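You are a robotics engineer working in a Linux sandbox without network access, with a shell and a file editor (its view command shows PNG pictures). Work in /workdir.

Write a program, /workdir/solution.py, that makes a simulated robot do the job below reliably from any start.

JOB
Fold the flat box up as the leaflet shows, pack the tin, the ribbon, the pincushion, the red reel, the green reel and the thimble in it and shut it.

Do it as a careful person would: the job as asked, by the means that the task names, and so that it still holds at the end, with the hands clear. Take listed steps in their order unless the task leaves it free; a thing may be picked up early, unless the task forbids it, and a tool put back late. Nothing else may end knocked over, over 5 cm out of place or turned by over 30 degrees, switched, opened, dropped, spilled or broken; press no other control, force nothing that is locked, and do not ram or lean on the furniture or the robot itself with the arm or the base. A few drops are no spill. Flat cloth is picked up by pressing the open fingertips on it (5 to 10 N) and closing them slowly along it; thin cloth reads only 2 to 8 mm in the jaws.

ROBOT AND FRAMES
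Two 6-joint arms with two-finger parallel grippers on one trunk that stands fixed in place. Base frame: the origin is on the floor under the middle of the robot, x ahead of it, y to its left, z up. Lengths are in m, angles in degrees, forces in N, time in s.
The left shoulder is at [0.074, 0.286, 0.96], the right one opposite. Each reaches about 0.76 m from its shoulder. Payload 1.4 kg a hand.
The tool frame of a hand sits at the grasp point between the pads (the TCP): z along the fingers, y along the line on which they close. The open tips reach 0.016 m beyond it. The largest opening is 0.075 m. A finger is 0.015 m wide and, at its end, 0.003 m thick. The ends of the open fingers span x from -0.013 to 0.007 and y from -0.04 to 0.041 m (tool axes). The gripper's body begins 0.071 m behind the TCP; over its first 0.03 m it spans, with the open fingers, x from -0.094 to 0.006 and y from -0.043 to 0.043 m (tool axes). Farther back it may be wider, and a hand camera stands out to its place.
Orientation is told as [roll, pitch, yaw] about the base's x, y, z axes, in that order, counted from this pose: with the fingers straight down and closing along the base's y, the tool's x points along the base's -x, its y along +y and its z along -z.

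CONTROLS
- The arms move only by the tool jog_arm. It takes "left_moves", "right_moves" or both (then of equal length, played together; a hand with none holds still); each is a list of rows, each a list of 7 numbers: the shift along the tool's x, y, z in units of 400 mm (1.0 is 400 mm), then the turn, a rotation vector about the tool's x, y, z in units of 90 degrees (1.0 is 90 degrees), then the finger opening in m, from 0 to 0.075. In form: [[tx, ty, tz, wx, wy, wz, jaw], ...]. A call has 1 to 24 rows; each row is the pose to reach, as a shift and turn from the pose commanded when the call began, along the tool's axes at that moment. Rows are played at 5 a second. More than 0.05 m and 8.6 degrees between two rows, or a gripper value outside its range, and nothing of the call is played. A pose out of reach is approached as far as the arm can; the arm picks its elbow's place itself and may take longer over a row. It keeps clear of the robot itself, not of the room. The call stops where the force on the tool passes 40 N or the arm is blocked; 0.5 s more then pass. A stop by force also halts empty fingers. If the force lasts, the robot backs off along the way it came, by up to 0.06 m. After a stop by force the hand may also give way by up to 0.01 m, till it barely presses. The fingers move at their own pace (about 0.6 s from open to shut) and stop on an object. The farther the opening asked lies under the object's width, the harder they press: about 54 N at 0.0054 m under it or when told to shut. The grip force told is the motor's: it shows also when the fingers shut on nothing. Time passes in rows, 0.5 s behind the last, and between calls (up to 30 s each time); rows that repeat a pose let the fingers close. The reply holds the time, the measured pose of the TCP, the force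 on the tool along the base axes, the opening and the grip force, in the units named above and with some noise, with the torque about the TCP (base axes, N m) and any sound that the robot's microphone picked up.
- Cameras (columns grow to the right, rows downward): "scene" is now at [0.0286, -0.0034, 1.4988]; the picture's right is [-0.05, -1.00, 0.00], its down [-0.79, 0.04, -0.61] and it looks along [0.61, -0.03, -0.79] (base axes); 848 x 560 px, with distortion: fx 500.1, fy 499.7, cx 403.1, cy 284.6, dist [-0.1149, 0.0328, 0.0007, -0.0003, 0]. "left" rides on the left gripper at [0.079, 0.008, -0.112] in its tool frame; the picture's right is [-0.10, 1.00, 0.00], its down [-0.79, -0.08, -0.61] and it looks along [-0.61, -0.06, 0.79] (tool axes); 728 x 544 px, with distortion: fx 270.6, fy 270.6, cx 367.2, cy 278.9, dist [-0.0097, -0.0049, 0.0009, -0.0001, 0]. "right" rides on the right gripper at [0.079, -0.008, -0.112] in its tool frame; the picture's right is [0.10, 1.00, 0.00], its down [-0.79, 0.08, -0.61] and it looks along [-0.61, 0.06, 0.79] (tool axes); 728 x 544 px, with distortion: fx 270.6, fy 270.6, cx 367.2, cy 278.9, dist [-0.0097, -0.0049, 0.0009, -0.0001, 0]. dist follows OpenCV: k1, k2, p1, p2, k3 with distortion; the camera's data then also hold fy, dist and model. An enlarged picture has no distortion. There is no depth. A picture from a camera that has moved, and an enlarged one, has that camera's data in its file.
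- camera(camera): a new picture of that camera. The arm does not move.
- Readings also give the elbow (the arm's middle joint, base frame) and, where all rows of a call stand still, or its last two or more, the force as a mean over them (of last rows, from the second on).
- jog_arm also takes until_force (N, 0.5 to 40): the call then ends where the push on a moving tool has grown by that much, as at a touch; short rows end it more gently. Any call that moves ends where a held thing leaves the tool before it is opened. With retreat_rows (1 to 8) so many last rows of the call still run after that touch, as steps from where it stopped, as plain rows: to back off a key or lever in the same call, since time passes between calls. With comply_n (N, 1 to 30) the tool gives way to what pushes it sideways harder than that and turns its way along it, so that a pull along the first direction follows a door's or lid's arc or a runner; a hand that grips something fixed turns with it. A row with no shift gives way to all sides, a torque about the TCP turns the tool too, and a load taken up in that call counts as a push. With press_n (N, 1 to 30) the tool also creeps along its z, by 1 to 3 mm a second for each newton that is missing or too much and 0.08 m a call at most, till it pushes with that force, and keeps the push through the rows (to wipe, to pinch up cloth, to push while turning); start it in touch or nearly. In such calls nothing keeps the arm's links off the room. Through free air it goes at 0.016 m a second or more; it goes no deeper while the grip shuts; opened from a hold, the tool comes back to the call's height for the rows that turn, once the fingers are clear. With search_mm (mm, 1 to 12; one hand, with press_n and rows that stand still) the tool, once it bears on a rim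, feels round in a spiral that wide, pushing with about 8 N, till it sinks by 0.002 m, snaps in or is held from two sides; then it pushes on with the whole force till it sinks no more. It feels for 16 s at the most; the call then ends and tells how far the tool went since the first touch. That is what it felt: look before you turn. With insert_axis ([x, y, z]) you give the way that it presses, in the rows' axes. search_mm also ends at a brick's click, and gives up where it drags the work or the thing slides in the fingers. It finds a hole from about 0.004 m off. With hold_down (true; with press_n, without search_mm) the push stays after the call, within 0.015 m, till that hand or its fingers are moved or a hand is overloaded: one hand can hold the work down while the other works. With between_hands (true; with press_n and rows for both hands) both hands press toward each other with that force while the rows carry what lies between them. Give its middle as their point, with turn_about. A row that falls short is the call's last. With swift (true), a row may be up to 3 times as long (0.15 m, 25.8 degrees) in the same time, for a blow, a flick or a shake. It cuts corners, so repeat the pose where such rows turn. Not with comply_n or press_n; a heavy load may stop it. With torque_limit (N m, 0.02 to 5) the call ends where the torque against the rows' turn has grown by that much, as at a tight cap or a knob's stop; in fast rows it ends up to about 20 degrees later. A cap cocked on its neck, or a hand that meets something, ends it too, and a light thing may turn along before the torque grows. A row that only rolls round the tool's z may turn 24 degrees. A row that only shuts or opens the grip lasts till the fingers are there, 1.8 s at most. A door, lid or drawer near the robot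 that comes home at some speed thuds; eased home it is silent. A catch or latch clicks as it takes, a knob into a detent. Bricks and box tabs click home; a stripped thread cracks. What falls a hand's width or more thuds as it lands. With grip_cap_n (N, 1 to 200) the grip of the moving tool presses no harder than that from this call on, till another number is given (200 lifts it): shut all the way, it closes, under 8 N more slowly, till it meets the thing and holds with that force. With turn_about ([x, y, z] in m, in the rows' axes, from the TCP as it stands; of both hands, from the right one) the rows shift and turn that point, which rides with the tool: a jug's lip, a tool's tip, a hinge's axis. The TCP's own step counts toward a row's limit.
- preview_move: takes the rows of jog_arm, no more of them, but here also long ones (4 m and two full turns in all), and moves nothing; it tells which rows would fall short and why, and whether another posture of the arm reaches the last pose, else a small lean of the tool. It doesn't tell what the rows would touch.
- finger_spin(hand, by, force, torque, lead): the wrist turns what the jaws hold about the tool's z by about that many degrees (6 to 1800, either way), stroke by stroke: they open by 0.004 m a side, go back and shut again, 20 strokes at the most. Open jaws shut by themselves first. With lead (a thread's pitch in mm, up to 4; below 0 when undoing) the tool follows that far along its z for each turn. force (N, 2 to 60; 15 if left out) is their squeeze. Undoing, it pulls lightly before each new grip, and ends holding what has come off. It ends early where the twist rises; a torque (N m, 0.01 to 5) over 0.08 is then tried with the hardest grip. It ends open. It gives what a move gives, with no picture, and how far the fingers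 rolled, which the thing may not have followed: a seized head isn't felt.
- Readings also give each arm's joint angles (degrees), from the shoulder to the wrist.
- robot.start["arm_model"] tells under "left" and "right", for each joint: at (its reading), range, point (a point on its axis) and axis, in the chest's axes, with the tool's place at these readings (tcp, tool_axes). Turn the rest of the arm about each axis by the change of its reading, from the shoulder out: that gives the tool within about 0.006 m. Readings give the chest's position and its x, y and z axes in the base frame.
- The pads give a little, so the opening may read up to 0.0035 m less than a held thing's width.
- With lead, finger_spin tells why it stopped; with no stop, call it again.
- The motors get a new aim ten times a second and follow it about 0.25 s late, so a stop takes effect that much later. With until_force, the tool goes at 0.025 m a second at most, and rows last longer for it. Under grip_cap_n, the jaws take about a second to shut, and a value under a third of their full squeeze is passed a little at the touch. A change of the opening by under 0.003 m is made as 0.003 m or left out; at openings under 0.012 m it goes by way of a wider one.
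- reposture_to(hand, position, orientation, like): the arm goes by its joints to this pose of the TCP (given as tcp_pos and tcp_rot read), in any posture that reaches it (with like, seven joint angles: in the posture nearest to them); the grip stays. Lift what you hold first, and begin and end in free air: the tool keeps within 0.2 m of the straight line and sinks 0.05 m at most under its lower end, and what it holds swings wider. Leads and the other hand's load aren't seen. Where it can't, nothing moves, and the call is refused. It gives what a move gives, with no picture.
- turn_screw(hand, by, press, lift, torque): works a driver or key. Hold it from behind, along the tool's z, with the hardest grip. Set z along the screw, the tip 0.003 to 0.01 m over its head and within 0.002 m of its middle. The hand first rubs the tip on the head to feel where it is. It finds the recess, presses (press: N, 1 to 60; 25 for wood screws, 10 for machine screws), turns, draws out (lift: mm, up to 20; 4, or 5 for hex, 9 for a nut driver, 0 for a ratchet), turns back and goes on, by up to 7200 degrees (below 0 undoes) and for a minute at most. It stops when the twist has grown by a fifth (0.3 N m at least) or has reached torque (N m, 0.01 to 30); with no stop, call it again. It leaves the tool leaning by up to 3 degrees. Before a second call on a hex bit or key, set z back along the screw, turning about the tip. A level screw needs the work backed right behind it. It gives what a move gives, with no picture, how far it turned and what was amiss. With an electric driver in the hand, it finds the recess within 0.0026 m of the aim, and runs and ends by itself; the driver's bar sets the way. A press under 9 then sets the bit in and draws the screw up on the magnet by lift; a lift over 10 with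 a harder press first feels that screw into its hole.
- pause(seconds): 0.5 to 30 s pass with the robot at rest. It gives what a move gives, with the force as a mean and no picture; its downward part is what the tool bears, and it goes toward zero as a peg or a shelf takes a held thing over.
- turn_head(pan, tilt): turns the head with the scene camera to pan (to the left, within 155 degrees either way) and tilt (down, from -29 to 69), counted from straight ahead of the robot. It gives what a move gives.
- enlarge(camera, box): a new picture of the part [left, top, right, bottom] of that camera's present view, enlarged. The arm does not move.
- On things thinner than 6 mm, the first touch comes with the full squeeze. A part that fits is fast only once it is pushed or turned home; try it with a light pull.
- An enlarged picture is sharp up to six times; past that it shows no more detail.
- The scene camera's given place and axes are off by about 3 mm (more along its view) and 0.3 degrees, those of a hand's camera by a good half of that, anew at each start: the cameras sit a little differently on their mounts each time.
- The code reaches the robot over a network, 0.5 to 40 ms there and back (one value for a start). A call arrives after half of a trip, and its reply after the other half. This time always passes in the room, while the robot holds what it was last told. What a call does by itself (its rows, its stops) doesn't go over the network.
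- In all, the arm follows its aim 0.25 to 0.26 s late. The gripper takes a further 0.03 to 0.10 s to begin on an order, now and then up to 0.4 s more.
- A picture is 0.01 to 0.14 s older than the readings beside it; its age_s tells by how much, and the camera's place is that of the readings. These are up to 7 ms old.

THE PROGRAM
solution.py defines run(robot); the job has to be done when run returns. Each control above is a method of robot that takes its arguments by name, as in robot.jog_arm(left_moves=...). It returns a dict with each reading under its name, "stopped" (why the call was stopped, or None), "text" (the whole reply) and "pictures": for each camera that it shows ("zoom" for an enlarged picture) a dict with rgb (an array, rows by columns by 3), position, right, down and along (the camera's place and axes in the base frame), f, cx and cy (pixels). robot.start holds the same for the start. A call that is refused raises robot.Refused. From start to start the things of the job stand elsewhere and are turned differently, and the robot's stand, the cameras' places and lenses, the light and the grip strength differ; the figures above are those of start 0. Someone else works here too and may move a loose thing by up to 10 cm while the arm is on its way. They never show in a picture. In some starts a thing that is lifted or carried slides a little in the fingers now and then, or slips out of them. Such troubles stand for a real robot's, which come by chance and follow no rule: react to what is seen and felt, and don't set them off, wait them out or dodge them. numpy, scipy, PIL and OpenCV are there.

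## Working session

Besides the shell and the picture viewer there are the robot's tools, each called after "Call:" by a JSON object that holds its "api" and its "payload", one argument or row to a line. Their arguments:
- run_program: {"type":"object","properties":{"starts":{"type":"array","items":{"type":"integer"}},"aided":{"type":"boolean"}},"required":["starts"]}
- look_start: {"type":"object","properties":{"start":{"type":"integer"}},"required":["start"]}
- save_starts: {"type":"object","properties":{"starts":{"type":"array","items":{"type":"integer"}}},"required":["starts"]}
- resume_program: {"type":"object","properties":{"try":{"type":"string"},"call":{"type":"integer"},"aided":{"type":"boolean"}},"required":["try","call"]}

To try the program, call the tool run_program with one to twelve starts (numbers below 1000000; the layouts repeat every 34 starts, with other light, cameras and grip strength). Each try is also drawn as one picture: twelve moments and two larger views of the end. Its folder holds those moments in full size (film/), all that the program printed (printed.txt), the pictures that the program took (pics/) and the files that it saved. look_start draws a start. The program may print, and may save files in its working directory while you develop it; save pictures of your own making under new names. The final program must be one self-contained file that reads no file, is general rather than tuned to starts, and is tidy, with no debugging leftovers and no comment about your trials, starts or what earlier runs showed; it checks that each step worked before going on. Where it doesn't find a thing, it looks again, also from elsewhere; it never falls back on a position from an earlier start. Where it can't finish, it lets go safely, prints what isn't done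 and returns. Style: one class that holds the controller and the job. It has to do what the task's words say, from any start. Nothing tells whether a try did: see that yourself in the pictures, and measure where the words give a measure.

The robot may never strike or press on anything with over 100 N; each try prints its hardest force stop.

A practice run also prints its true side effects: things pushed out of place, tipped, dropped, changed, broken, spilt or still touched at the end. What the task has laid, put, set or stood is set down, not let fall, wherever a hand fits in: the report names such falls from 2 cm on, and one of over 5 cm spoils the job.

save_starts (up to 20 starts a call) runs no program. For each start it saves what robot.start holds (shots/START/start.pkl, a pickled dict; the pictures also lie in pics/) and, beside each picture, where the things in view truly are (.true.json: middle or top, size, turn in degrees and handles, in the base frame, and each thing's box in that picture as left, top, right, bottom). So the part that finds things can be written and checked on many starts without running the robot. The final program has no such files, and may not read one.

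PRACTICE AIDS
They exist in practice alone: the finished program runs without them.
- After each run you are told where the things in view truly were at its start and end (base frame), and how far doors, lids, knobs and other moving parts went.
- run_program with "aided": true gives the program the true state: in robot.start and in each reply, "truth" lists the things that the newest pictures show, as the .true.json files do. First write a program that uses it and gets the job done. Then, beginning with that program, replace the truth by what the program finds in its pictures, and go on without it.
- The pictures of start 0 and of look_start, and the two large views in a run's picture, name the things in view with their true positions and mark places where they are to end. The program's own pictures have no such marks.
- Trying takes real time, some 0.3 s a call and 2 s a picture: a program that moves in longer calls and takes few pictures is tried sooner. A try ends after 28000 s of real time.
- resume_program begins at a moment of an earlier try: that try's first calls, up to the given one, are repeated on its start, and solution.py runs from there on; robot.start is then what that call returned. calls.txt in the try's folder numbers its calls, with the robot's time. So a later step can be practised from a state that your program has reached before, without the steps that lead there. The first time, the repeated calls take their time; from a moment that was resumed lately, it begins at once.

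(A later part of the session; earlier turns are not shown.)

```bash
cd /workdir && cat p5_pack.py dev.py mk.py
```

```text
    # ---------------------------------------------------------------- the things

    def find_things(self, names):
        """Looks for these things from the head, and for those it misses also from the right hand."""
        self.park(RIGHT)
        view, middle = self.close_up((190, -330, TABLE), (830, 130, TABLE + 30)), np.array([510, -100, TABLE])
        found = {name: self.spot(view, name, middle, 330) for name in names}
        for lookout in LOOKOUTS:
            if all(place is not None for place in found.values()):
                break
            self.travel(RIGHT, inverse(self.box) @ lookout, OPEN)
            view = self.look(RIGHT)
            found = {name: self.spot(view, name, middle + 100 * Y, 420) if place is None else place
                     for name, place in found.items()}
        for name, place in found.items():
            self.places.pop(name, None)
            if place is not None:
                self.places[name] = place

    def clearance(self, target, jaw, name):
        """How far the right hand at this pose of the base frame stays from the box, the table, the robot's
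        mount and all things but the named one."""
        balls = hand_balls(jaw)
        centres, radii = apply(target, balls[:, :3]), balls[:, 3]
        card = np.vstack([apply(frame, SLABS[other][0]) for other, frame in self.panels().items()])
        gaps = [np.linalg.norm(centres[:, None] - card, axis=2).min(1), np.where(balls[:, 2] < -30, centres[:, 2] - TABLE, 99),
                np.hypot(np.maximum(centres[:, 0] - MOUNT[0], 0), np.maximum(np.abs(centres[:, 2] - MOUNT[1]) - 10, 0)) - 26]
        for other, place in self.places.items():
            if other != name:
                offset, item = centres - place, THINGS[other]
                gaps.append(np.hypot(np.maximum(np.hypot(*offset.T[:2]) - item.radius, 0), np.maximum(offset[:, 2] - item.height, 0)))
        return (np.min(gaps, axis=0) - radii).min()

    def approach(self, name, place, slants):
        """The pose (base frame) and opening with which the right hand best gets round the thing at this place."""
        item, options = THINGS[name], []
        away = (place - self.chain[RIGHT]['points'][0])[:2]
        radial = np.degrees(np.arctan2(away[1], away[0]))
        for lean, side, short in slants:
            tip = place + Z * max(item.grasp, ramp(lean, 45, 0, 55, item.height - 9))
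            for heading in radial + np.arange(-120, 121, 10):
                target = slanted(tip - short * level(heading), heading, lean) @ turn(X, side)
                poses = [target, off_mount(shift(z=50) @ target), *[off_mount(target @ shift(z=z)) for z in (-50, -25)]]
                if all(self.posture(RIGHT, frame)[1] < 3 for frame in poses[:2]):
                    for jaw in (min(OPEN, 2 * item.radius + 30), 2 * item.radius + 16):
                        room = min(self.clearance(frame, jaw, name) for frame in poses)
                        cost = short + side + abs(heading - radial) / 40 + abs(lean - 30) / 4 - jaw / 5
                        options.append((min(room, 10) + min(room, 3) * 3 - cost, target, jaw, (lean, side, 0)))
        if not options:
            raise Failed(f'the {name} is out of reach')
        return max(options, key=lambda option: option[0])[1:]

    def pick(self, name):
        """Takes the thing up from the table and tells the fingers' slant and their height on it."""
        if name not in self.places:
            raise Failed(f'the {name} is not to be seen')
        place, item = self.places[name], THINGS[name]
        target, jaw, slant = self.approach(name, place, SLANTS)
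        target = inverse(self.box) @ target
        self.travel(RIGHT, self.over(target @ shift(z=-50), 0), jaw, 80)
        self.settle(RIGHT, 2)
        seen = self.spot(self.look(RIGHT), name, place, 130)
        if seen is not None and np.linalg.norm(seen - place) > 14:
            raise Failed(f'the {name} has been moved')
        self.move(RIGHT, key(self.over(target @ shift(z=-25), 0), rows=2), key(target, rows=3))
        self.settle(RIGHT, 2)
        width = self.grip(RIGHT, 0, 12)
        self.show('picked', RIGHT)  # DEV
        if not 1.2 * item.radius < width < 2 * item.radius + 6:
            raise Failed(f'the fingers hold {width:.0f} mm instead of the {name}')
        height = self.where(RIGHT)[2, 3]
        self.rise(RIGHT, 40)
        return slant, height

    def set_down(self, name, target):
        """Lowers the held thing to the pose, lets go and backs out."""
        self.move(RIGHT, key(shift(z=12) @ target, rows=4))
        self.settle(RIGHT, 2)
        self.move(RIGHT, key(target, force=-2 * Z, rows=4), rest=2)
        self.show('set', RIGHT)  # DEV
        width = self.width(RIGHT)
        if width < THINGS[name].radius:
            raise Slipped(f'the {name} has slipped')
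        self.grip(RIGHT, width + 8)
        self.rise(RIGHT, 50)

    def free_place(self, name, allowed):
        """The free spot of the table nearest to the thing that the right hand works at with ease."""
        cells = self.cells[self.room > 45]
        distance = np.linalg.norm((cells - self.chain[RIGHT]['points'][0])[:, :2], axis=1)
        cells = cells[(cells[:, 0] > 300) & (distance < 590) & allowed(cells)]
        gaps = np.min([np.linalg.norm(cells - place, axis=1) - THINGS[other].radius - THINGS[name].radius
                       for other, place in self.places.items() if other != name] + [np.full(len(cells), 50)], axis=0)
        if not len(cells) or gaps.max() < 8:
            raise Failed(f'there is no room for the {name}')
        cell = cells[(gaps * 12 - np.linalg.norm(cells - self.places[name], axis=1)).argmax()]
        return np.r_[cell[:2], self.box[2, 3]]

    def shift_thing(self, name, slant, height, allowed):
        """Sets the held thing down at a free place."""
        place = self.free_place(name, allowed)
        target = inverse(self.box) @ self.approach(name, place, [slant])[0]
        target[2, 3] = height
        self.travel(RIGHT, shift(z=40) @ target, height=0)
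        self.set_down(name, target)

    def clear_of_work(self, points, margin=0):
        """Whether things at these points are out of the way of the blank and of the hands that fold it."""
        x, y = points[..., 0], points[..., 1]
        goal = shift(self.far, self.tray_y, self.box[2, 3])
        card = np.vstack([apply(blend(self.box, goal, share), SLABS[name][0][::8]) for name in PANELS for share in (0, 0.3, 0.6, 1)])
        beside = y + margin < np.where((x > self.far - 190 - margin) & (x < self.near + 170 + margin), self.lid_y - 146, 0)
        return beside & (np.linalg.norm(points[..., None, :] - card, axis=-1).min(-1) > 42 + margin)

    def make_room(self):
        def in_the_way():
            return [name for name, place in self.places.items() if not self.clear_of_work(place)]

        def action(count):
            name = min(in_the_way(), key=lambda name: self.places[name][0])
            self.shift_thing(name, *self.pick(name), lambda points: self.clear_of_work(points, 18))
        self.find_things(THINGS)
        self.attempt('making room', lambda: not in_the_way(), action, lambda: self.find_things(THINGS), 9)

    def stow(self, name):
        """Puts the thing in its slot; one that the hand only just reaches is first brought nearer."""
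        slant, height = self.pick(name)
        x, y, heading = THINGS[name].slot
        target = slanted((x, y, height + CARD), heading, slant[0])
        if slant not in SLANTS[:2] or not self.reaches(RIGHT, target, shift(z=66) @ target):
            return self.shift_thing(name, slant, height, lambda points: points[:, 1] < self.lid_y - 150)
        self.travel(RIGHT, shift(y=-140 - y, z=38) @ target, height=0)
        self.move(RIGHT, key(shift(y=-135 - y, z=66) @ target), key(shift(z=66) @ target))
        self.glance(RIGHT)
        self.move(RIGHT, key(shift(z=62) @ target))
        self.settle(RIGHT)
        self.set_down(name, target)
        self.packed.add(name)

    def pack(self):
        def check():
            self.park(RIGHT)
            self.survey((), {})
            self.find_things([name for name in THINGS if name not in self.packed])
        self.bring(self.middle, self.lid_y)
        self.park(LEFT)
        check()
        for name in THINGS:
            self.attempt(f'packing the {name}', lambda: name in self.packed, lambda count: self.stow(name), check, 6)
            self.places.pop(name, None)

    # ---------------------------------------------------------------- the job

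    def steps(self):
        ears = [(across, lengthwise) for lengthwise in (1, -1) for across in (-1, 1)]
        return [('finding the blank', self.get_bearings), ('making room', self.make_room),
                ('placing the blank', lambda: self.bring(self.far, self.tray_y)),
                ('the far side', lambda: self.fold_side(1)), ('the near side', lambda: self.fold_side(-1)),
                ('the ears', lambda: [self.fold_ear(*ear) for ear in ears]), ('the front wall', self.fold_front),
                ('the far wing', lambda: self.fold_wing(1)), ('the near wing', lambda: self.fold_wing(-1)),
                ('the flap', self.fold_flap), ('the back wall', self.fold_back),
                ('packing', self.pack), ('shutting', self.shut)]


import pickle, base64, time, zlib, builtins, traceback, copy
np.set_printoptions(precision=1, suppress=True, linewidth=200, legacy='1.25')
TRACE=[];OUT=[]
def say(*a): OUT.append(' '.join(map(str,a)))
def print(*a): say('!!',*[str(x)[:160] for x in a])
NAMES={'right side':'far side','left side':'near side','back wall':'back','front wall':'front','wall top':'top','inner wall':'inner','lid':'lid','lid flap':'flap','right lid wing':'far wing','left lid wing':'near wing'}
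NAMES.update({f'{a} {e} ear':f'{b} {e} ear' for a,b in(('right','far'),('left','near')) for e in('back','front')})
def short(n): return ''.join(w[0] for w in n.split()) if ' ' in n else n[:3]
class Dev(BoxPacker):
    def __init__(s, robot):
        s.log=[];s.ckpt={};s.count=0;s.truth={};s.tally=[]
        if SAVED:
            s.__dict__.update(pickle.loads(zlib.decompress(base64.b64decode(SAVED))));s.robot=robot;s.state.update(robot.start);s.tally=[]
        else:
            BoxPacker.__init__(s, robot)
    def call(s, name, **k):
        r=BoxPacker.call(s, name, **k);s.count+=1
        if r.get('heard'): say('   heard',r['heard'],s.count)
        if r.get('stopped'): say('   stopped',r['stopped'],s.count)
        if name in('jog_arm','pause') and 'left' in s.goal and 'right' in s.goal:
            TRACE.append('%d %s '%(s.count,name[0])+' '.join(s.hand(h)+' q'+str(np.degrees(s.joints(h)).round().astype(int)).replace('  ',' ') for h in HANDS if h+'_moves' in k)+(' STOP' if r['stopped'] else ''))
        if r.get('pictures') and name in('camera','enlarge'):
            s.truth.update({t['name'].replace('flat box ',''):dict(t,count=s.count) for t in r.get('truth') or []})
            s.log.append(dict(pic={a:b for a,b in list(r['pictures'].values())[0].items() if a!='rgb'},cam=k['camera'],truth=r.get('truth'),count=s.count,belief=s.belief.copy(),spread=s.spread.copy(),tints=dict(s.tints),state={a:b for a,b in s.state.items() if a not in('pictures','truth','text','arm_model')}))
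        return r
    def restate(s,h):
        if 'left' in s.goal and 'right' in s.goal: say('   restate',s.hand(h))
        BoxPacker.restate(s,h)
    def mark(s, name):
        d={k:v for k,v in s.__dict__.items() if k not in('robot','log','ckpt')};d['state']={a:b for a,b in s.state.items() if a not in('pictures','truth','text')};d['sounds']=[]
        if 'overview' in d: o=d['overview']=copy.copy(s.overview);o.tint=o.evidence=o.contrast=o.debug=None;o.rgb=0*o.rgb
        s.ckpt[name]=(s.count,zlib.compress(pickle.dumps(d)));say('#',name,s.count,'t%.0f'%s.state['clock']);s.step=name
    def true(s,since): return {NAMES[n]:t['now'] for n,t in s.truth.items() if 'now' in t and t['count']>since}
    def off(s,since):
        t=s.truth.get('flat box')
        return np.r_[apply(inverse(s.box),np.multiply(t['centre'],1000)),(t['yaw']-s.belief[PLACE][3]+180)%360-180,t['tilt']] if t and t['count']>since else None
    def hand(s,h):
        return '%s(%.0f,%.0f,%.1f) e(%.0f,%.0f,%.0f) w%.1f f(%.0f,%.0f,%.0f)'%(h[0],*s.where(h)[:3,3],*(s.where(h)-s.aim(h))[:3,3],s.width(h),*s.state[h+'_contact_force'])
    def show(s, tag, cam=LEFT):
        n=s.count
        if cam and SHOW: s.call('camera',camera=cam)
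        o=s.off(n);say('  ',s.count,tag,*[s.hand(h) for h in([cam] if cam else HANDS)],*['%s=%.0f'%(short(k),v) for k,v in s.true(n).items() if abs(v-s.angles[k])>4],'' if o is None else 'box(%.0f,%.0f,%.0f y%.0f t%.0f)'%tuple(o))
    def survey(s,hands,ranges):
        n=s.count;v=BoxPacker.survey(s,hands,ranges);s.log[-1]['survey']=(len(v),ranges);T=s.true(n);o=s.off(n)
        bad=[k for k in T if abs(T[k]-s.angles[k])>12]
        say(' ',s.count,'S (%.0f,%.0f,%.1f)'%tuple(s.belief[PLACE][[0,1,3]]),'' if o is None else 'off(%.0f,%.0f,%.0f y%.1f)'%tuple(o[:4]),*['%s=%.0f/%.0f%s'%(short(k),a,T.get(k,np.nan),'??'*(k in bad)) for k,a in s.angles.items() if k in ranges or abs(a-T.get(k,a))>4],'c',[s.conflicts(x) for x in v])
        if bad: s.tally.append('?'+','.join(map(short,bad)))
        if HELP:
            for k in bad: s.suppose(ANGLES.start+CREASES.index(k),T[k],3)
        return v
    def glance(s,hand):
        n=s.count;b=s.belief[PLACE].copy();w=s.where(hand)[:3,3];BoxPacker.glance(s,hand);o=s.off(n);s.log[-1]['glance']=1
        say(' ',s.count,'g',hand[0],s.where(hand)[:3,3]-w,'' if o is None else 'off(%.0f,%.0f,%.0f y%.1f)'%tuple(o[:4]))
    def find_things(s,names):
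        n=s.count;BoxPacker.find_things(s,names)
        say(' ',s.count,'things',*['%s%s'%(k[:3],None if k not in s.places else s.places[k][:2].round().astype(int) if k not in s.truth else (s.places[k]-np.multiply(s.truth[k]['centre'],1000))[:2].round().astype(int)) for k in names])
    def attempt(s,task,done,action,check,tries=5):
        def act(c):
            say(' >',task,c,s.count)
            if c>(task.startswith('plac') or task.endswith(('side','wing','flap'))): s.tally.append(short(task.split(' the ')[-1])+str(c))
            if c>=MOST+4*task.startswith(('plac','mak')): raise KeyboardInterrupt(task)
            action(c)
        BoxPacker.attempt(s,task,done,act,check,tries)
    def get_bearings(s):
        BoxPacker.get_bearings(s);say('  edge %.0f leaflet %.0f far %.0f near %.0f'%(s.edge,s.leaflet,s.far,s.near),s.belief[:12],s.off(0))
KEYS='bear room place far near ears front fw nw flap back pack shut'.split()
def run(robot):
    d=Dev(robot);t=time.time();end='done'
    try:
        go=START is None
        for name,step in (STEPS(d) if STEPS else zip(KEYS,[b for a,b in d.steps()])):
            go=go or name==START
            if go:
                d.mark(name)
                if name==STOP: break
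                step()
        else: d.mark('end')
    except (Failed,KeyboardInterrupt) as e: end='FAILED '+str(e)[:120];say(end)
    except Exception: end=traceback.format_exc()[-700:];say(end)
    finally:
        open('dev.txt','w').write('\n'.join(OUT)+'\n');pickle.dump(TRACE,open('trace.pkl','wb'));pickle.dump(d.log,open('log.pkl','wb'));pickle.dump(d.ckpt,open('ckpt.pkl','wb'))
    builtins.print(d.step,end,*d.tally,'|',sum(o.startswith('!!') for o in OUT),'troubles, %d calls %.0f s'%(d.count,time.time()-t))
STEPS=None
# mk.py [run[:start] step [startstep]] [stop=name] [exp=file] [help=0] [show=0] [most=n]: builds solution.py; with run+step it embeds that checkpoint
import sys,glob,pickle,base64
a=[x for x in sys.argv[1:] if '=' not in x];o=dict(x.split('=') for x in sys.argv[1:] if '=' in x);saved=start=None
if a:
    r,_,n=a[0].partition(':');d=sorted(glob.glob(f'runs/{int(r):03d}_start{n or "*"}'))[0]
    n,b=pickle.load(open(d+'/ckpt.pkl','rb'))[a[1]];saved=base64.b64encode(b).decode();start=a[2] if len(a)>2 else a[1];print('resume',d[5:],n)
src=''.join(open(f).read() for f in('p1_head.py','p1b_pic.py','p2_arm.py','p3_see.py','p4_job.py','p5_pack.py','dev.py')+((o['exp']+'.py',) if 'exp' in o else ()))
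open('solution.py','w').write(src+f'\nSAVED={saved!r}\nSTART={start!r}\nSTOP={o.get("stop")!r}\nHELP={o.get("help",1)}\nSHOW={o.get("show",1)}\nMOST={o.get("most",99)}\n')
```

```bash
cd /workdir && cat dry.py; cat w.py; nproc
```

```text
# kinematic mock: dry.py [start] [far=..] [near=..] [-v] [-q] [@call]; reports limits, hand-hand and plate clearances per step (needs a build without checkpoint)
import pickle,sys,json,numpy as np,cv2,copy
G={};exec(open('solution.py').read(),G);globals().update({k:G[k] for k in('pose','rotation','rotation_vector','Rotation','inverse','apply','TIP','DOWN','HANDS','shift','turn','Z','PLACE','ANGLES','CREASES','THINGS','SLABS','SCENE')})
G.update(SAVED=None,START=None,SHOW=0,MOST=2)
ROWS=[int(a[1:]) for a in sys.argv if a[0]=='@'];O=dict(a.split('=') for a in sys.argv if '=' in a);N=([int(a) for a in sys.argv[1:] if a.isdigit()]+[19])[0];G['STOP']=O.get('stop',G['STOP'])
def links(K,h,q):
    c=K.chain[h];T=np.eye(4);P=[];A=[]
    for p,a,d in zip(c['points'],c['axes'],q-c['zero']):
        P.append(apply(T,p));A.append(T[:3,:3]@a);R=rotation(a*d);T=T@pose(p-R@p,R)
    return T@c['tip']@inverse(TIP),P,A
def spheres(K,h,q,jaw):
    T,P,A=links(K,h,q);L=[]
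    for s in(-1,1):
        L+=[(-3,s*(jaw/2+2),8,6),(-8,s*(jaw/2+4),-8,10),(-8,s*(jaw/2+7),-30,13),(-32,s*(jaw/2+7),-32,13)]+[(x,s*(jaw/2+12),-58,14) for x in(-8,-30,-52,-74)]
    L+=[(x,y,-84,16) for x in(-10,-44,-78) for y in(-29,0,29)]+[(-44,0,z,31) for z in(-105,-130,-155)]+[(90,0,-122,18),(55,0,-127,8),(20,0,-127,8)]
    L=np.array(L);C2=[P[4],P[4]-A[4]*40,P[3]]+[P[3]+(P[2]-P[3])*f for f in(.2,.4,.6,.8,1)]
    return np.vstack([apply(T,L[:,:3]),C2]),np.r_[L[:,3],[32,34]+[36]*6]
def ST():
    f=sys._getframe();o=[]
    while f: o.append(f.f_code.co_name);f=f.f_back
    o=o[o.index('play')+1:];return '<'.join([x for x in o if x not in('move','<lambda>','run','<module>','travel','attempt','act','action')][:2])
LIM=dict(cmd=24,cplate=30,hands=20,low=10,leaf=15,item=5,card=6)
class Width(float):
    def __new__(c,v=.003): return float.__new__(c,v)
    def __mul__(s,o): return Width(float(s)*o)
    def __lt__(s,o): return o>40 or 'set_down' not in sys._getframe(1).f_code.co_name
    def __gt__(s,o): return True
class Mock:
    class Refused(Exception):pass
    def __init__(s,n):
        s.start=pickle.load(open(f'shots/{n}/start.pkl','rb'));s.K=G['BoxPacker'](s);s.pics=s.start['pictures']
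        s.st=dict(s.start);s.q={h:s.K.joints(h) for h in HANDS};s.jaw={h:75 for h in HANDS};s.m={};s.name=''
        s.T={t['name']:t for t in json.load(open(f'shots/{n}/pics/000_scene.true.json'))['things']}
    def sense(s,h):
        q=s.dev.goal[h];T=links(s.K,h,q)[0];s.st[h+'_tcp_pos']=(T[:3,3]/1000).tolist();s.st[h+'_tcp_rot']=Rotation.from_matrix(T[:3,:3]@DOWN).as_euler('xyz',degrees=True).tolist();s.st[h+'_joint angles']=np.insert(np.degrees(q),2,0).tolist()
    def note(s,k,v,h=''):
        if round(v)<s.m.get(k,(999,))[0]: s.m[k]=(round(v),s.dev.count+1,h,ST())
    def rows(s,plans):
        d=s.dev;keep={k:copy.deepcopy(getattr(d,k)) for k in('lead','goal','strain','load')}
        card=np.vstack([apply(F,SLABS[n][0][::2]) for n,F in d.panels().items()]);card=card[card[:,2]>748]
        for i in range(max(map(len,plans.values()))):
            for h,p in plans.items(): s.q[h],s.jaw[h],ld=p[min(i,len(p)-1)];d.commands(h,s.q[h],ld)
            C={h:d.goal[h]+d.strain[h]+d.lead[h] if h in d.goal else s.q[h] for h in HANDS}
            (a,r),(b,_),(a1,_),(b1,_)=[spheres(s.K,h,Q[h],s.jaw[h]) for Q in(s.q,C) for h in HANDS]
            gap=lambda a,b:np.linalg.norm(a[:,None]-b,axis=2)-r[:,None]-r
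            if d.count+1 in ROWS: print(i+1,[(round(g.min()),np.unravel_index(g.argmin(),g.shape)) for g in(gap(a,b),gap(a1,b1))],[np.degrees(s.q[h]).round() for h in plans])
            s.note('cmd',gap(a1,b1).min());s.note('hands',gap(a,b).min())
            for h,c,c1 in(('left',a,a1),('right',b,b1)):
                if h not in plans: continue
                g=np.hypot(np.maximum(c1[:,0]-160,0),np.maximum(np.abs(c1[:,2]-885)-10,0))-r;s.note('cplate',g.min(),h[0]+str(g.argmin())+str(c1[g.argmin()].round().astype(int)));k=np.r_[4:8,12:len(r)]
                s.note('low',(c[k,2]-r[k]).min()-740,h[0])
                if hasattr(d,'leaflet'): s.note('leaf',(d.leaflet+(c[:,2]-740)*.25-c[:,0]-r)[(c[:,2]<1010)&(c[:,1]>0)&(c[:,1]<450)].min(initial=999),h[0])
                if len(card): s.note('card',(np.linalg.norm(c[16:,None]-card,axis=2)-r[16:,None]).min(),h[0])
                if s.name not in('room','pack'):
                    for n,p in d.places.items(): s.note('item',(np.hypot(np.maximum(np.hypot(*(c-p).T[:2])-THINGS[n].radius,0),np.maximum(c[:,2]-740-THINGS[n].height,0))-r).min(),h[0]+n[:3])
        d.__dict__.update(keep)
    def jog_arm(s,**k):
        for h in HANDS:
            if h+'_moves' in k: s.sense(h);s.st[h+'_grip_width']=s.dev.jaw[h]/1000 or Width()
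        return dict(s.st,text='',stopped=None,heard='click' if s.name=='front' else None)
    def __getattr__(s,n): return lambda **k:dict(s.st,text='')
M=Mock(N);B=G['BoxPacker']
class D(G['Dev']):
    def __init__(s,r): super().__init__(r);M.dev=s
    def play(s,plans,**k):
        if '-f' not in sys.argv: M.rows(plans)
        B.play(s,plans,**k)
    def mark(s,name):
        bad=['%s %d@%d%s:%s'%(k,*v) for k,v in M.m.items() if v[0]<LIM[k]]
        if M.m and (bad or '-q' not in sys.argv): print('  %-6s'%M.name,*['%s %d'%(k,v[0]) for k,v in M.m.items() if v[0]>=LIM[k] and v[0]<60 and '-q' not in sys.argv],'!!'*bool(bad),*bad)
        M.m={};M.name=s.step=name
    def set(s,n,a): s.suppose(ANGLES.start+CREASES.index(n),a,1)
    def look(s,c): return s.view(c,M.pics[c])
    def fit(s,*a): pass
    def glance(s,h): pass
    def conflicts(s,v): return 0
    def search(s,*a): t=M.T['flat box'];s.belief[PLACE]=t['centre'][0]*1000,t['centre'][1]*1000,740,t['yaw'];s.adopt(s.belief)
    def measure_table(s):
        B.measure_table(s);s.leaflet=float(O.get('leaflet',620));s.edge=float(O.get('edge',200));s.room=np.maximum(s.room,60*((s.cells[...,1]>-200)&(s.cells[...,1]<100)&(s.cells[...,0]>s.edge+45)))
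    def survey(s,hands,ranges):
        for n in ranges:
            a=s.angles[n]
            if n.endswith(('side','wing','flap')) and 'lid' not in ranges: s.set(n,20 if a<9 else 66 if n=='flap' else 92)
    def find_things(s,names):
        s.park('right')
        for n in names: s.places.setdefault(n,np.r_[np.multiply(M.T[n]['centre'][:2],1000),740])
    def spot(s,*a): return None
    def free_place(s,name,allowed): s.next=B.free_place(s,name,allowed);G['say']('  move',name,s.places[name].round(),s.next);return s.next
    def shift_thing(s,name,*a): B.shift_thing(s,name,*a);s.places[name]=s.next
    def approach(s,name,place,leans): r=B.approach(s,name,place,leans);G['say']('  approach',name,r[1:],'room %.0f'%s.clearance(r[0],r[1],name),'miss %.0f'%s.posture('right',r[0])[1]);return r
    def press_points(s,m): p=B.press_points(s,m);G['say']('  press',p[:,:2].round().tolist());return p
    def assume(s,p): B.assume(s,p);G['say']('  at',s.belief[PLACE].round())
    def show(s,*a): pass
G['Dev']=D;G['pickle']=type('P',(),dict(dump=staticmethod(lambda *a:None)));G['open']=lambda *a:open('/dev/null','w')
G['run'](M)
for o in dict.fromkeys(G['OUT']):
    if '-v' in sys.argv and 'heard' not in o or o.startswith('!!'): print(o)
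# w.py run[:start] cols width count... [-n no overlay] [-b belief before]: pictures of a try with the model drawn in
exec(open('vt.py').read())
G=Log(sys.argv[1]);O=[]
for a in sys.argv[4:]:
    if a[0]=='-': continue
    c=int(a.split('@')[0]);c=min(k for k in G.L if k>=c);v=G.view(c);last=min([k for k in G.L if k>=c and('survey' in G.L[k] or 'glance' in G.L[k])] or [c])
    G.before(c) if '-b' in sys.argv or last>c+2 else G.after(last)
    im=draw(G.K,v,f'{c} {v.camera}','-n' not in sys.argv)
    if '@' in a: x,y,r=map(int,a.split('@')[1].split(','));im=im[max(0,y-r*3//4):y+r*3//4,max(0,x-r):x+r]
    h,w=im.shape[:2];k=min(728/w,544/h);im=cv2.resize(im,None,fx=k,fy=k,interpolation=cv2.INTER_AREA if k<1 else cv2.INTER_CUBIC);T=np.zeros((544,728,3),np.uint8);T[:im.shape[0],:im.shape[1]]=im[:544,:728];O.append(T)
montage(O,'tmp/m1.png',int(sys.argv[2]),int(sys.argv[3]))
2
```

```bash
cd /workdir && cut -c1-190 runs/060_start19/dev.txt | tail -75
```

```text
  296 g l [2.5 0.2 0. ] off(5,7,3 y0.3)
   311 ear l(-71,22,34.4) e(-2,0,2) w1.9 f(2,-0,-2) nbe=158 box(2,7,3 y1 t0)
  332 S (398,223,0.7) off(5,5,3 y0.3) nbe=90/nan c [0, 0, 0]
 > folding the far back ear 0 332
  337 g r [0.7 2.1 0.3] off(4,7,3 y0.8)
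  348 g l [ 0.2 -4.  -0.2] off(3,5,3 y0.3)
   357 ear l(71,21,32.2) e(2,-1,0) w2.2 f(-4,0,-1) fbe=156 fs=91 box(7,6,3 y-1 t0)
  376 S (402,223,-0.5) off(5,6,3 y0.5) fbe=88/nan c [0, 0, 0]
 > folding the near front ear 0 376
  381 g r [0.7 1.8 0.2] off(4,8,3 y1.1)
  394 g l [-2.  -1.2  0. ] off(3,6,3 y0.5)
   409 ear l(-74,-22,33.4) e(-5,-1,1) w1.9 f(1,-1,-3) ns=91 nfe=156 box(-4,6,7 y2 t0)
  430 S (396,223,1.0) off(4,6,3 y1.0) nfe=22/88?? c [0, 0, 0]
 > folding the far front ear 0 430
  435 g r [0.8 1.4 0.1] off(3,7,3 y1.6)
  448 g l [-1.3 -0.6 -0.2] off(3,7,3 y1.3)
   457 ear l(70,-20,32.1) e(1,2,0) w1.9 f(-6,2,1) fs=90 ffe=156 box(7,7,4 y0 t1)
  478 S (400,223,0.1) off(4,6,3 y0.9) ffe=89/88 c [0, 0, 0]
# front 478 t489
 > folding the front wall 0 478
  483 g l [-0.5  0.  -0. ] off(4,6,3 y1.1)
   506 up r(-42,-81,83.5) e(3,11,10) w44.8 f(-4,-5,1) inn=5 top=6 fro=87 box(11,13,4 y6 t1)
   511 over r(-44,-62,42.4) e(1,-8,-5) w63.7 f(-4,-8,7) inn=14 top=70 fro=91 nfe=94 box(12,15,3 y7 t0)
   524 down r(-48,-53,21.0) e(-3,6,2) w49.3 f(-2,-6,3) inn=38 top=97 ffe=91 fro=90 box(9,5,3 y8 t0)
   531 squeezed r(-56,-55,9.3) e(-11,4,-2) w8.6 f(-1,0,28) inn=108 top=72 box(15,19,6 y2 t3)
   540 squeezed r(-51,-57,6.1) e(-6,2,-5) w10.2 f(-0,-0,26) inn=109 top=70 box(17,13,3 y0 t0)
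   549 squeezed r(-53,-62,6.6) e(-8,-3,-4) w8.3 f(-0,2,27) inn=108 top=72 box(14,8,3 y0 t1)
   heard click, click 557
   558 squeezed r(-52,-61,9.5) e(-7,-2,-1) w9.0 f(-2,-2,27) inn=100 top=81 box(16,11,3 y0 t0)
  571 S (413,227,-0.7) off(3,7,3 y0.7) top=90/80 inn=90/99 c [0, 0, 0]
# fw 571 t572
 > folding the far wing 0 571
 > placing the box 0 571
!! placing the box: the box is not where it was
  585 S (414,226,-0.8) off(2,8,3 y0.8) top=90/80 inn=90/99 c [0, 0, 0]
 > placing the box 1 585
!! placing the box: the box is not where it was
  599 S (414,226,-0.8) off(2,8,3 y0.8) top=90/80 inn=90/99 c [0, 0, 0]
 > placing the box 2 599
!! placing the box: the box is not where it was
  613 S (414,227,-0.7) off(2,7,3 y0.7) top=90/80 inn=90/99 c [0, 0, 0]
 > placing the box 3 613
!! placing the box: the box is not where it was
  627 S (413,227,-0.7) off(3,7,3 y0.7) top=90/80 inn=90/99 c [0, 0, 0]
 > placing the box 4 627
  632 g r [-0.1 -2.2  0.3] off(3,5,3 y0.7)
  657 S (389,101,0.7) off(5,7,3 y1.3) top=90/80 inn=90/99 c [0, 0, 0]
  662 g l [-0.4 -2.4 -0.1] off(4,5,3 y1.1)
  675 g r [ 3.4 -1.6  0.3] off(7,4,3 y1.7)
   692 tipped r(16,-64,105.6) e(2,-1,2) w8.6 f(-5,-6,-3) lid=5 fw=38 inn=100 top=80 box(30,7,63 y1 t39)
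  713 S (390,102,1.3) off(6,6,3 y0.7) top=90/80 inn=90/99 fw=18/nan c [0, 0, 0]
 > folding the far wing 1 713
  718 g r [-3.2 -1.1 -0.4] off(5,5,3 y1.3)
  731 g l [ 3.4 -1.8  0. ] off(6,5,3 y0.6)
   755 over l(34,202,19.5) e(-4,-1,1) w31.7 f(2,0,3) fw=157 box(6,5,3 y1 t0)
  768 S (390,103,1.4) off(6,5,3 y0.6) top=90/80 inn=90/99 fw=93/nan c [0, 0, 0]
# nw 768 t755
 > folding the near wing 0 768
  773 g l [-0.6 -0.4 -0. ] off(6,5,3 y0.7)
!! folding the near wing: the box is not where it was
  799 S (390,102,1.3) off(6,6,3 y0.7) top=89/80 inn=90/99 nw=2/1 c [0, 0, 0]
 > folding the near wing 1 799
  804 g l [-0.1 -0.6  0. ] off(6,5,3 y0.7)
!! folding the near wing: the box is not where it was
  830 S (390,102,1.3) off(6,5,3 y0.7) top=89/80 inn=90/99 nw=2/1 c [0, 0, 0]
 > folding the near wing 2 830
  835 g l [-0.2 -0.4  0. ] off(6,5,3 y0.7)
!! folding the near wing: the box is not where it was
  861 S (390,102,1.3) off(6,6,3 y0.7) top=88/80 inn=90/99 nw=2/1 c [0, 0, 0]
 > folding the near wing 3 861
  866 g l [-0.1 -0.5  0. ] off(6,5,3 y0.7)
!! folding the near wing: the box is not where it was
  890 S (390,102,1.3) off(6,5,3 y0.7) top=88/80 inn=90/99 nw=2/1 c [0, 0, 0]
 > folding the near wing 4 890
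FAILED folding the near wing
```

```bash
cd /workdir && cat runs/060_start19/printed.txt | cut -c1-300; cat runs/060_start3/printed.txt | cut -c1-300; cat runs/059*/printed.txt | cut -c1-200; awk '{print $0}' runs/060_start19/calls.txt | sed -n '500,506p' | cut -c1-200; grep -c preview runs/060_start19/calls.txt; tail -2 runs/060_start19/calls.txt | cut -c1-200; cut -c1-170 runs/060_start19/dev.txt | head -48
```

```text
nw FAILED folding the near wing ?nfe box2 box3 box4 nw2 nw3 nw4 | 8 troubles, 890 calls 840 s
place FAILED placing the box box2 box3 box4 box5 box6 box7 box8 | 8 troubles, 343 calls 267 s
front done ?nfe | 0 troubles, 542 calls 550 s
front done mr1 mr2 mr3 mr4 mr5 mr6 mr7 ?nfe | 0 troubles, 889 calls 797 s
500 509.5 s preview_move
501 511.6 s jog_arm
502 511.6 s preview_move
503 514.0 s jog_arm
504 514.0 s preview_move
505 515.7 s jog_arm
506 515.7 s camera
379
889 859.7 s camera
890 859.8 s camera
# bear 0 t0
   restate r(-131,-329,268.5) e(0,0,0) w74.9 f(0,-0,-1)
  9 S (365,100,-2.8) off(-9,-3,1 y-0.2) c [0]
  edge 238 leaflet 645 far 390 near 390 [ 0.2 -0.1  0.5 -0.3  0.6  3.7 -1.8  0.7  0.7  3.4 -0.   3.7] [4.9 2.9 1.  0.9 0. ]
# room 44 t61
  47 things tin[-6  0] rib[-6  0] pin[-8 -1] red[-6 -1] gre[-6 -1] thi[-6  0]
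# place 47 t63
 > placing the box 0 47
   73 dragged l(23,373,7.7) e(3,6,1) w0.0 f(-3,-6,8) r(82,8,7.6) e(1,-2,1) w0.0 f(-4,-8,9) 
  84 S (397,222,-0.0) off(3,3,2 y0.0) c [0, 0, 0]
# far 84 t100
 > folding the far side 0 84
  89 g r [ 0.7 -1.3 -0.8] off(3,2,2 y0.4)
  102 g l [-3.1 -1.7 -0. ] off(1,2,1 y0.1)
   117 lift l(93,-10,44.1) e(8,-2,6) w50.2 f(11,-2,1) fs=49 box(0,3,1 y1 t0)
  130 S (398,221,0.3) off(2,5,2 y0.7) fs=20/nan fbe=2/nan ffe=1/0 c [0, 0, 0]
 > folding the far side 1 130
  135 g r [ 0.7 -1.8 -0.3] off(3,3,2 y0.8)
  146 g l [-0.5 -1.1  0.3] off(3,3,1 y0.4)
   166 over l(40,27,26.0) e(2,-1,0) w29.8 f(6,1,9) fbe=-20 fs=144 ffe=-20 box(2,4,1 y0 t0)
  179 S (397,222,0.6) off(3,5,2 y0.4) fs=86/nan fbe=-8/nan ffe=-8/-8 c [0, 0, 0]
# near 179 t186
 > folding the near side 0 179
  184 g r [-0.7 -3.7 -0.8] off(2,3,2 y0.8)
  195 g l [ 0.   0.3 -0. ] off(2,4,2 y0.3)
   210 tipped l(11,22,147.6) e(-0,2,-1) w2.2 f(7,0,-3) bac=13 fs=90 ns=44 box(-25,5,64 y1 t45)
  231 S (403,222,0.2) off(3,6,2 y0.8) ns=22/nan nbe=-0/nan nfe=-0/0 c [0, 0, 0]
 > folding the near side 1 231
  236 g r [-0.1 -1.9  0.2] off(3,4,2 y1.1)
  245 g l [0.7 0.9 0.1] off(3,5,1 y1.0)
   265 over l(-39,30,26.4) e(-1,2,-0) w29.4 f(-11,-2,11) nbe=-28 ns=147 box(3,5,1 y1 t0)
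  278 S (403,221,-0.1) off(3,7,2 y0.1) ns=87/nan nbe=-13/nan nfe=-13/-12 c [0, 0, 0]
# ears 278 t279
 > folding the near back ear 0 278
  283 g r [1.3 1.  0.5] off(3,8,3 y0.7)
  296 g l [2.5 0.2 0. ] off(5,7,3 y0.3)
   311 ear l(-71,22,34.4) e(-2,0,2) w1.9 f(2,-0,-2) nbe=158 box(2,7,3 y1 t0)
  332 S (398,223,0.7) off(5,5,3 y0.3) nbe=90/nan c [0, 0, 0]
 > folding the far back ear 0 332
  337 g r [0.7 2.1 0.3] off(4,7,3 y0.8)
  348 g l [ 0.2 -4.  -0.2] off(3,5,3 y0.3)
   357 ear l(71,21,32.2) e(2,-1,0) w2.2 f(-4,0,-1) fbe=156 fs=91 box(7,6,3 y-1 t0)
  376 S (402,223,-0.5) off(5,6,3 y0.5) fbe=88/nan c [0, 0, 0]
 > folding the near front ear 0 376
  381 g r [0.7 1.8 0.2] off(4,8,3 y1.1)
  394 g l [-2.  -1.2  0. ] off(3,6,3 y0.5)
   409 ear l(-74,-22,33.4) e(-5,-1,1) w1.9 f(1,-1,-3) ns=91 nfe=156 box(-4,6,7 y2 t0)
  430 S (396,223,1.0) off(4,6,3 y1.0) nfe=22/88?? c [0, 0, 0]
```

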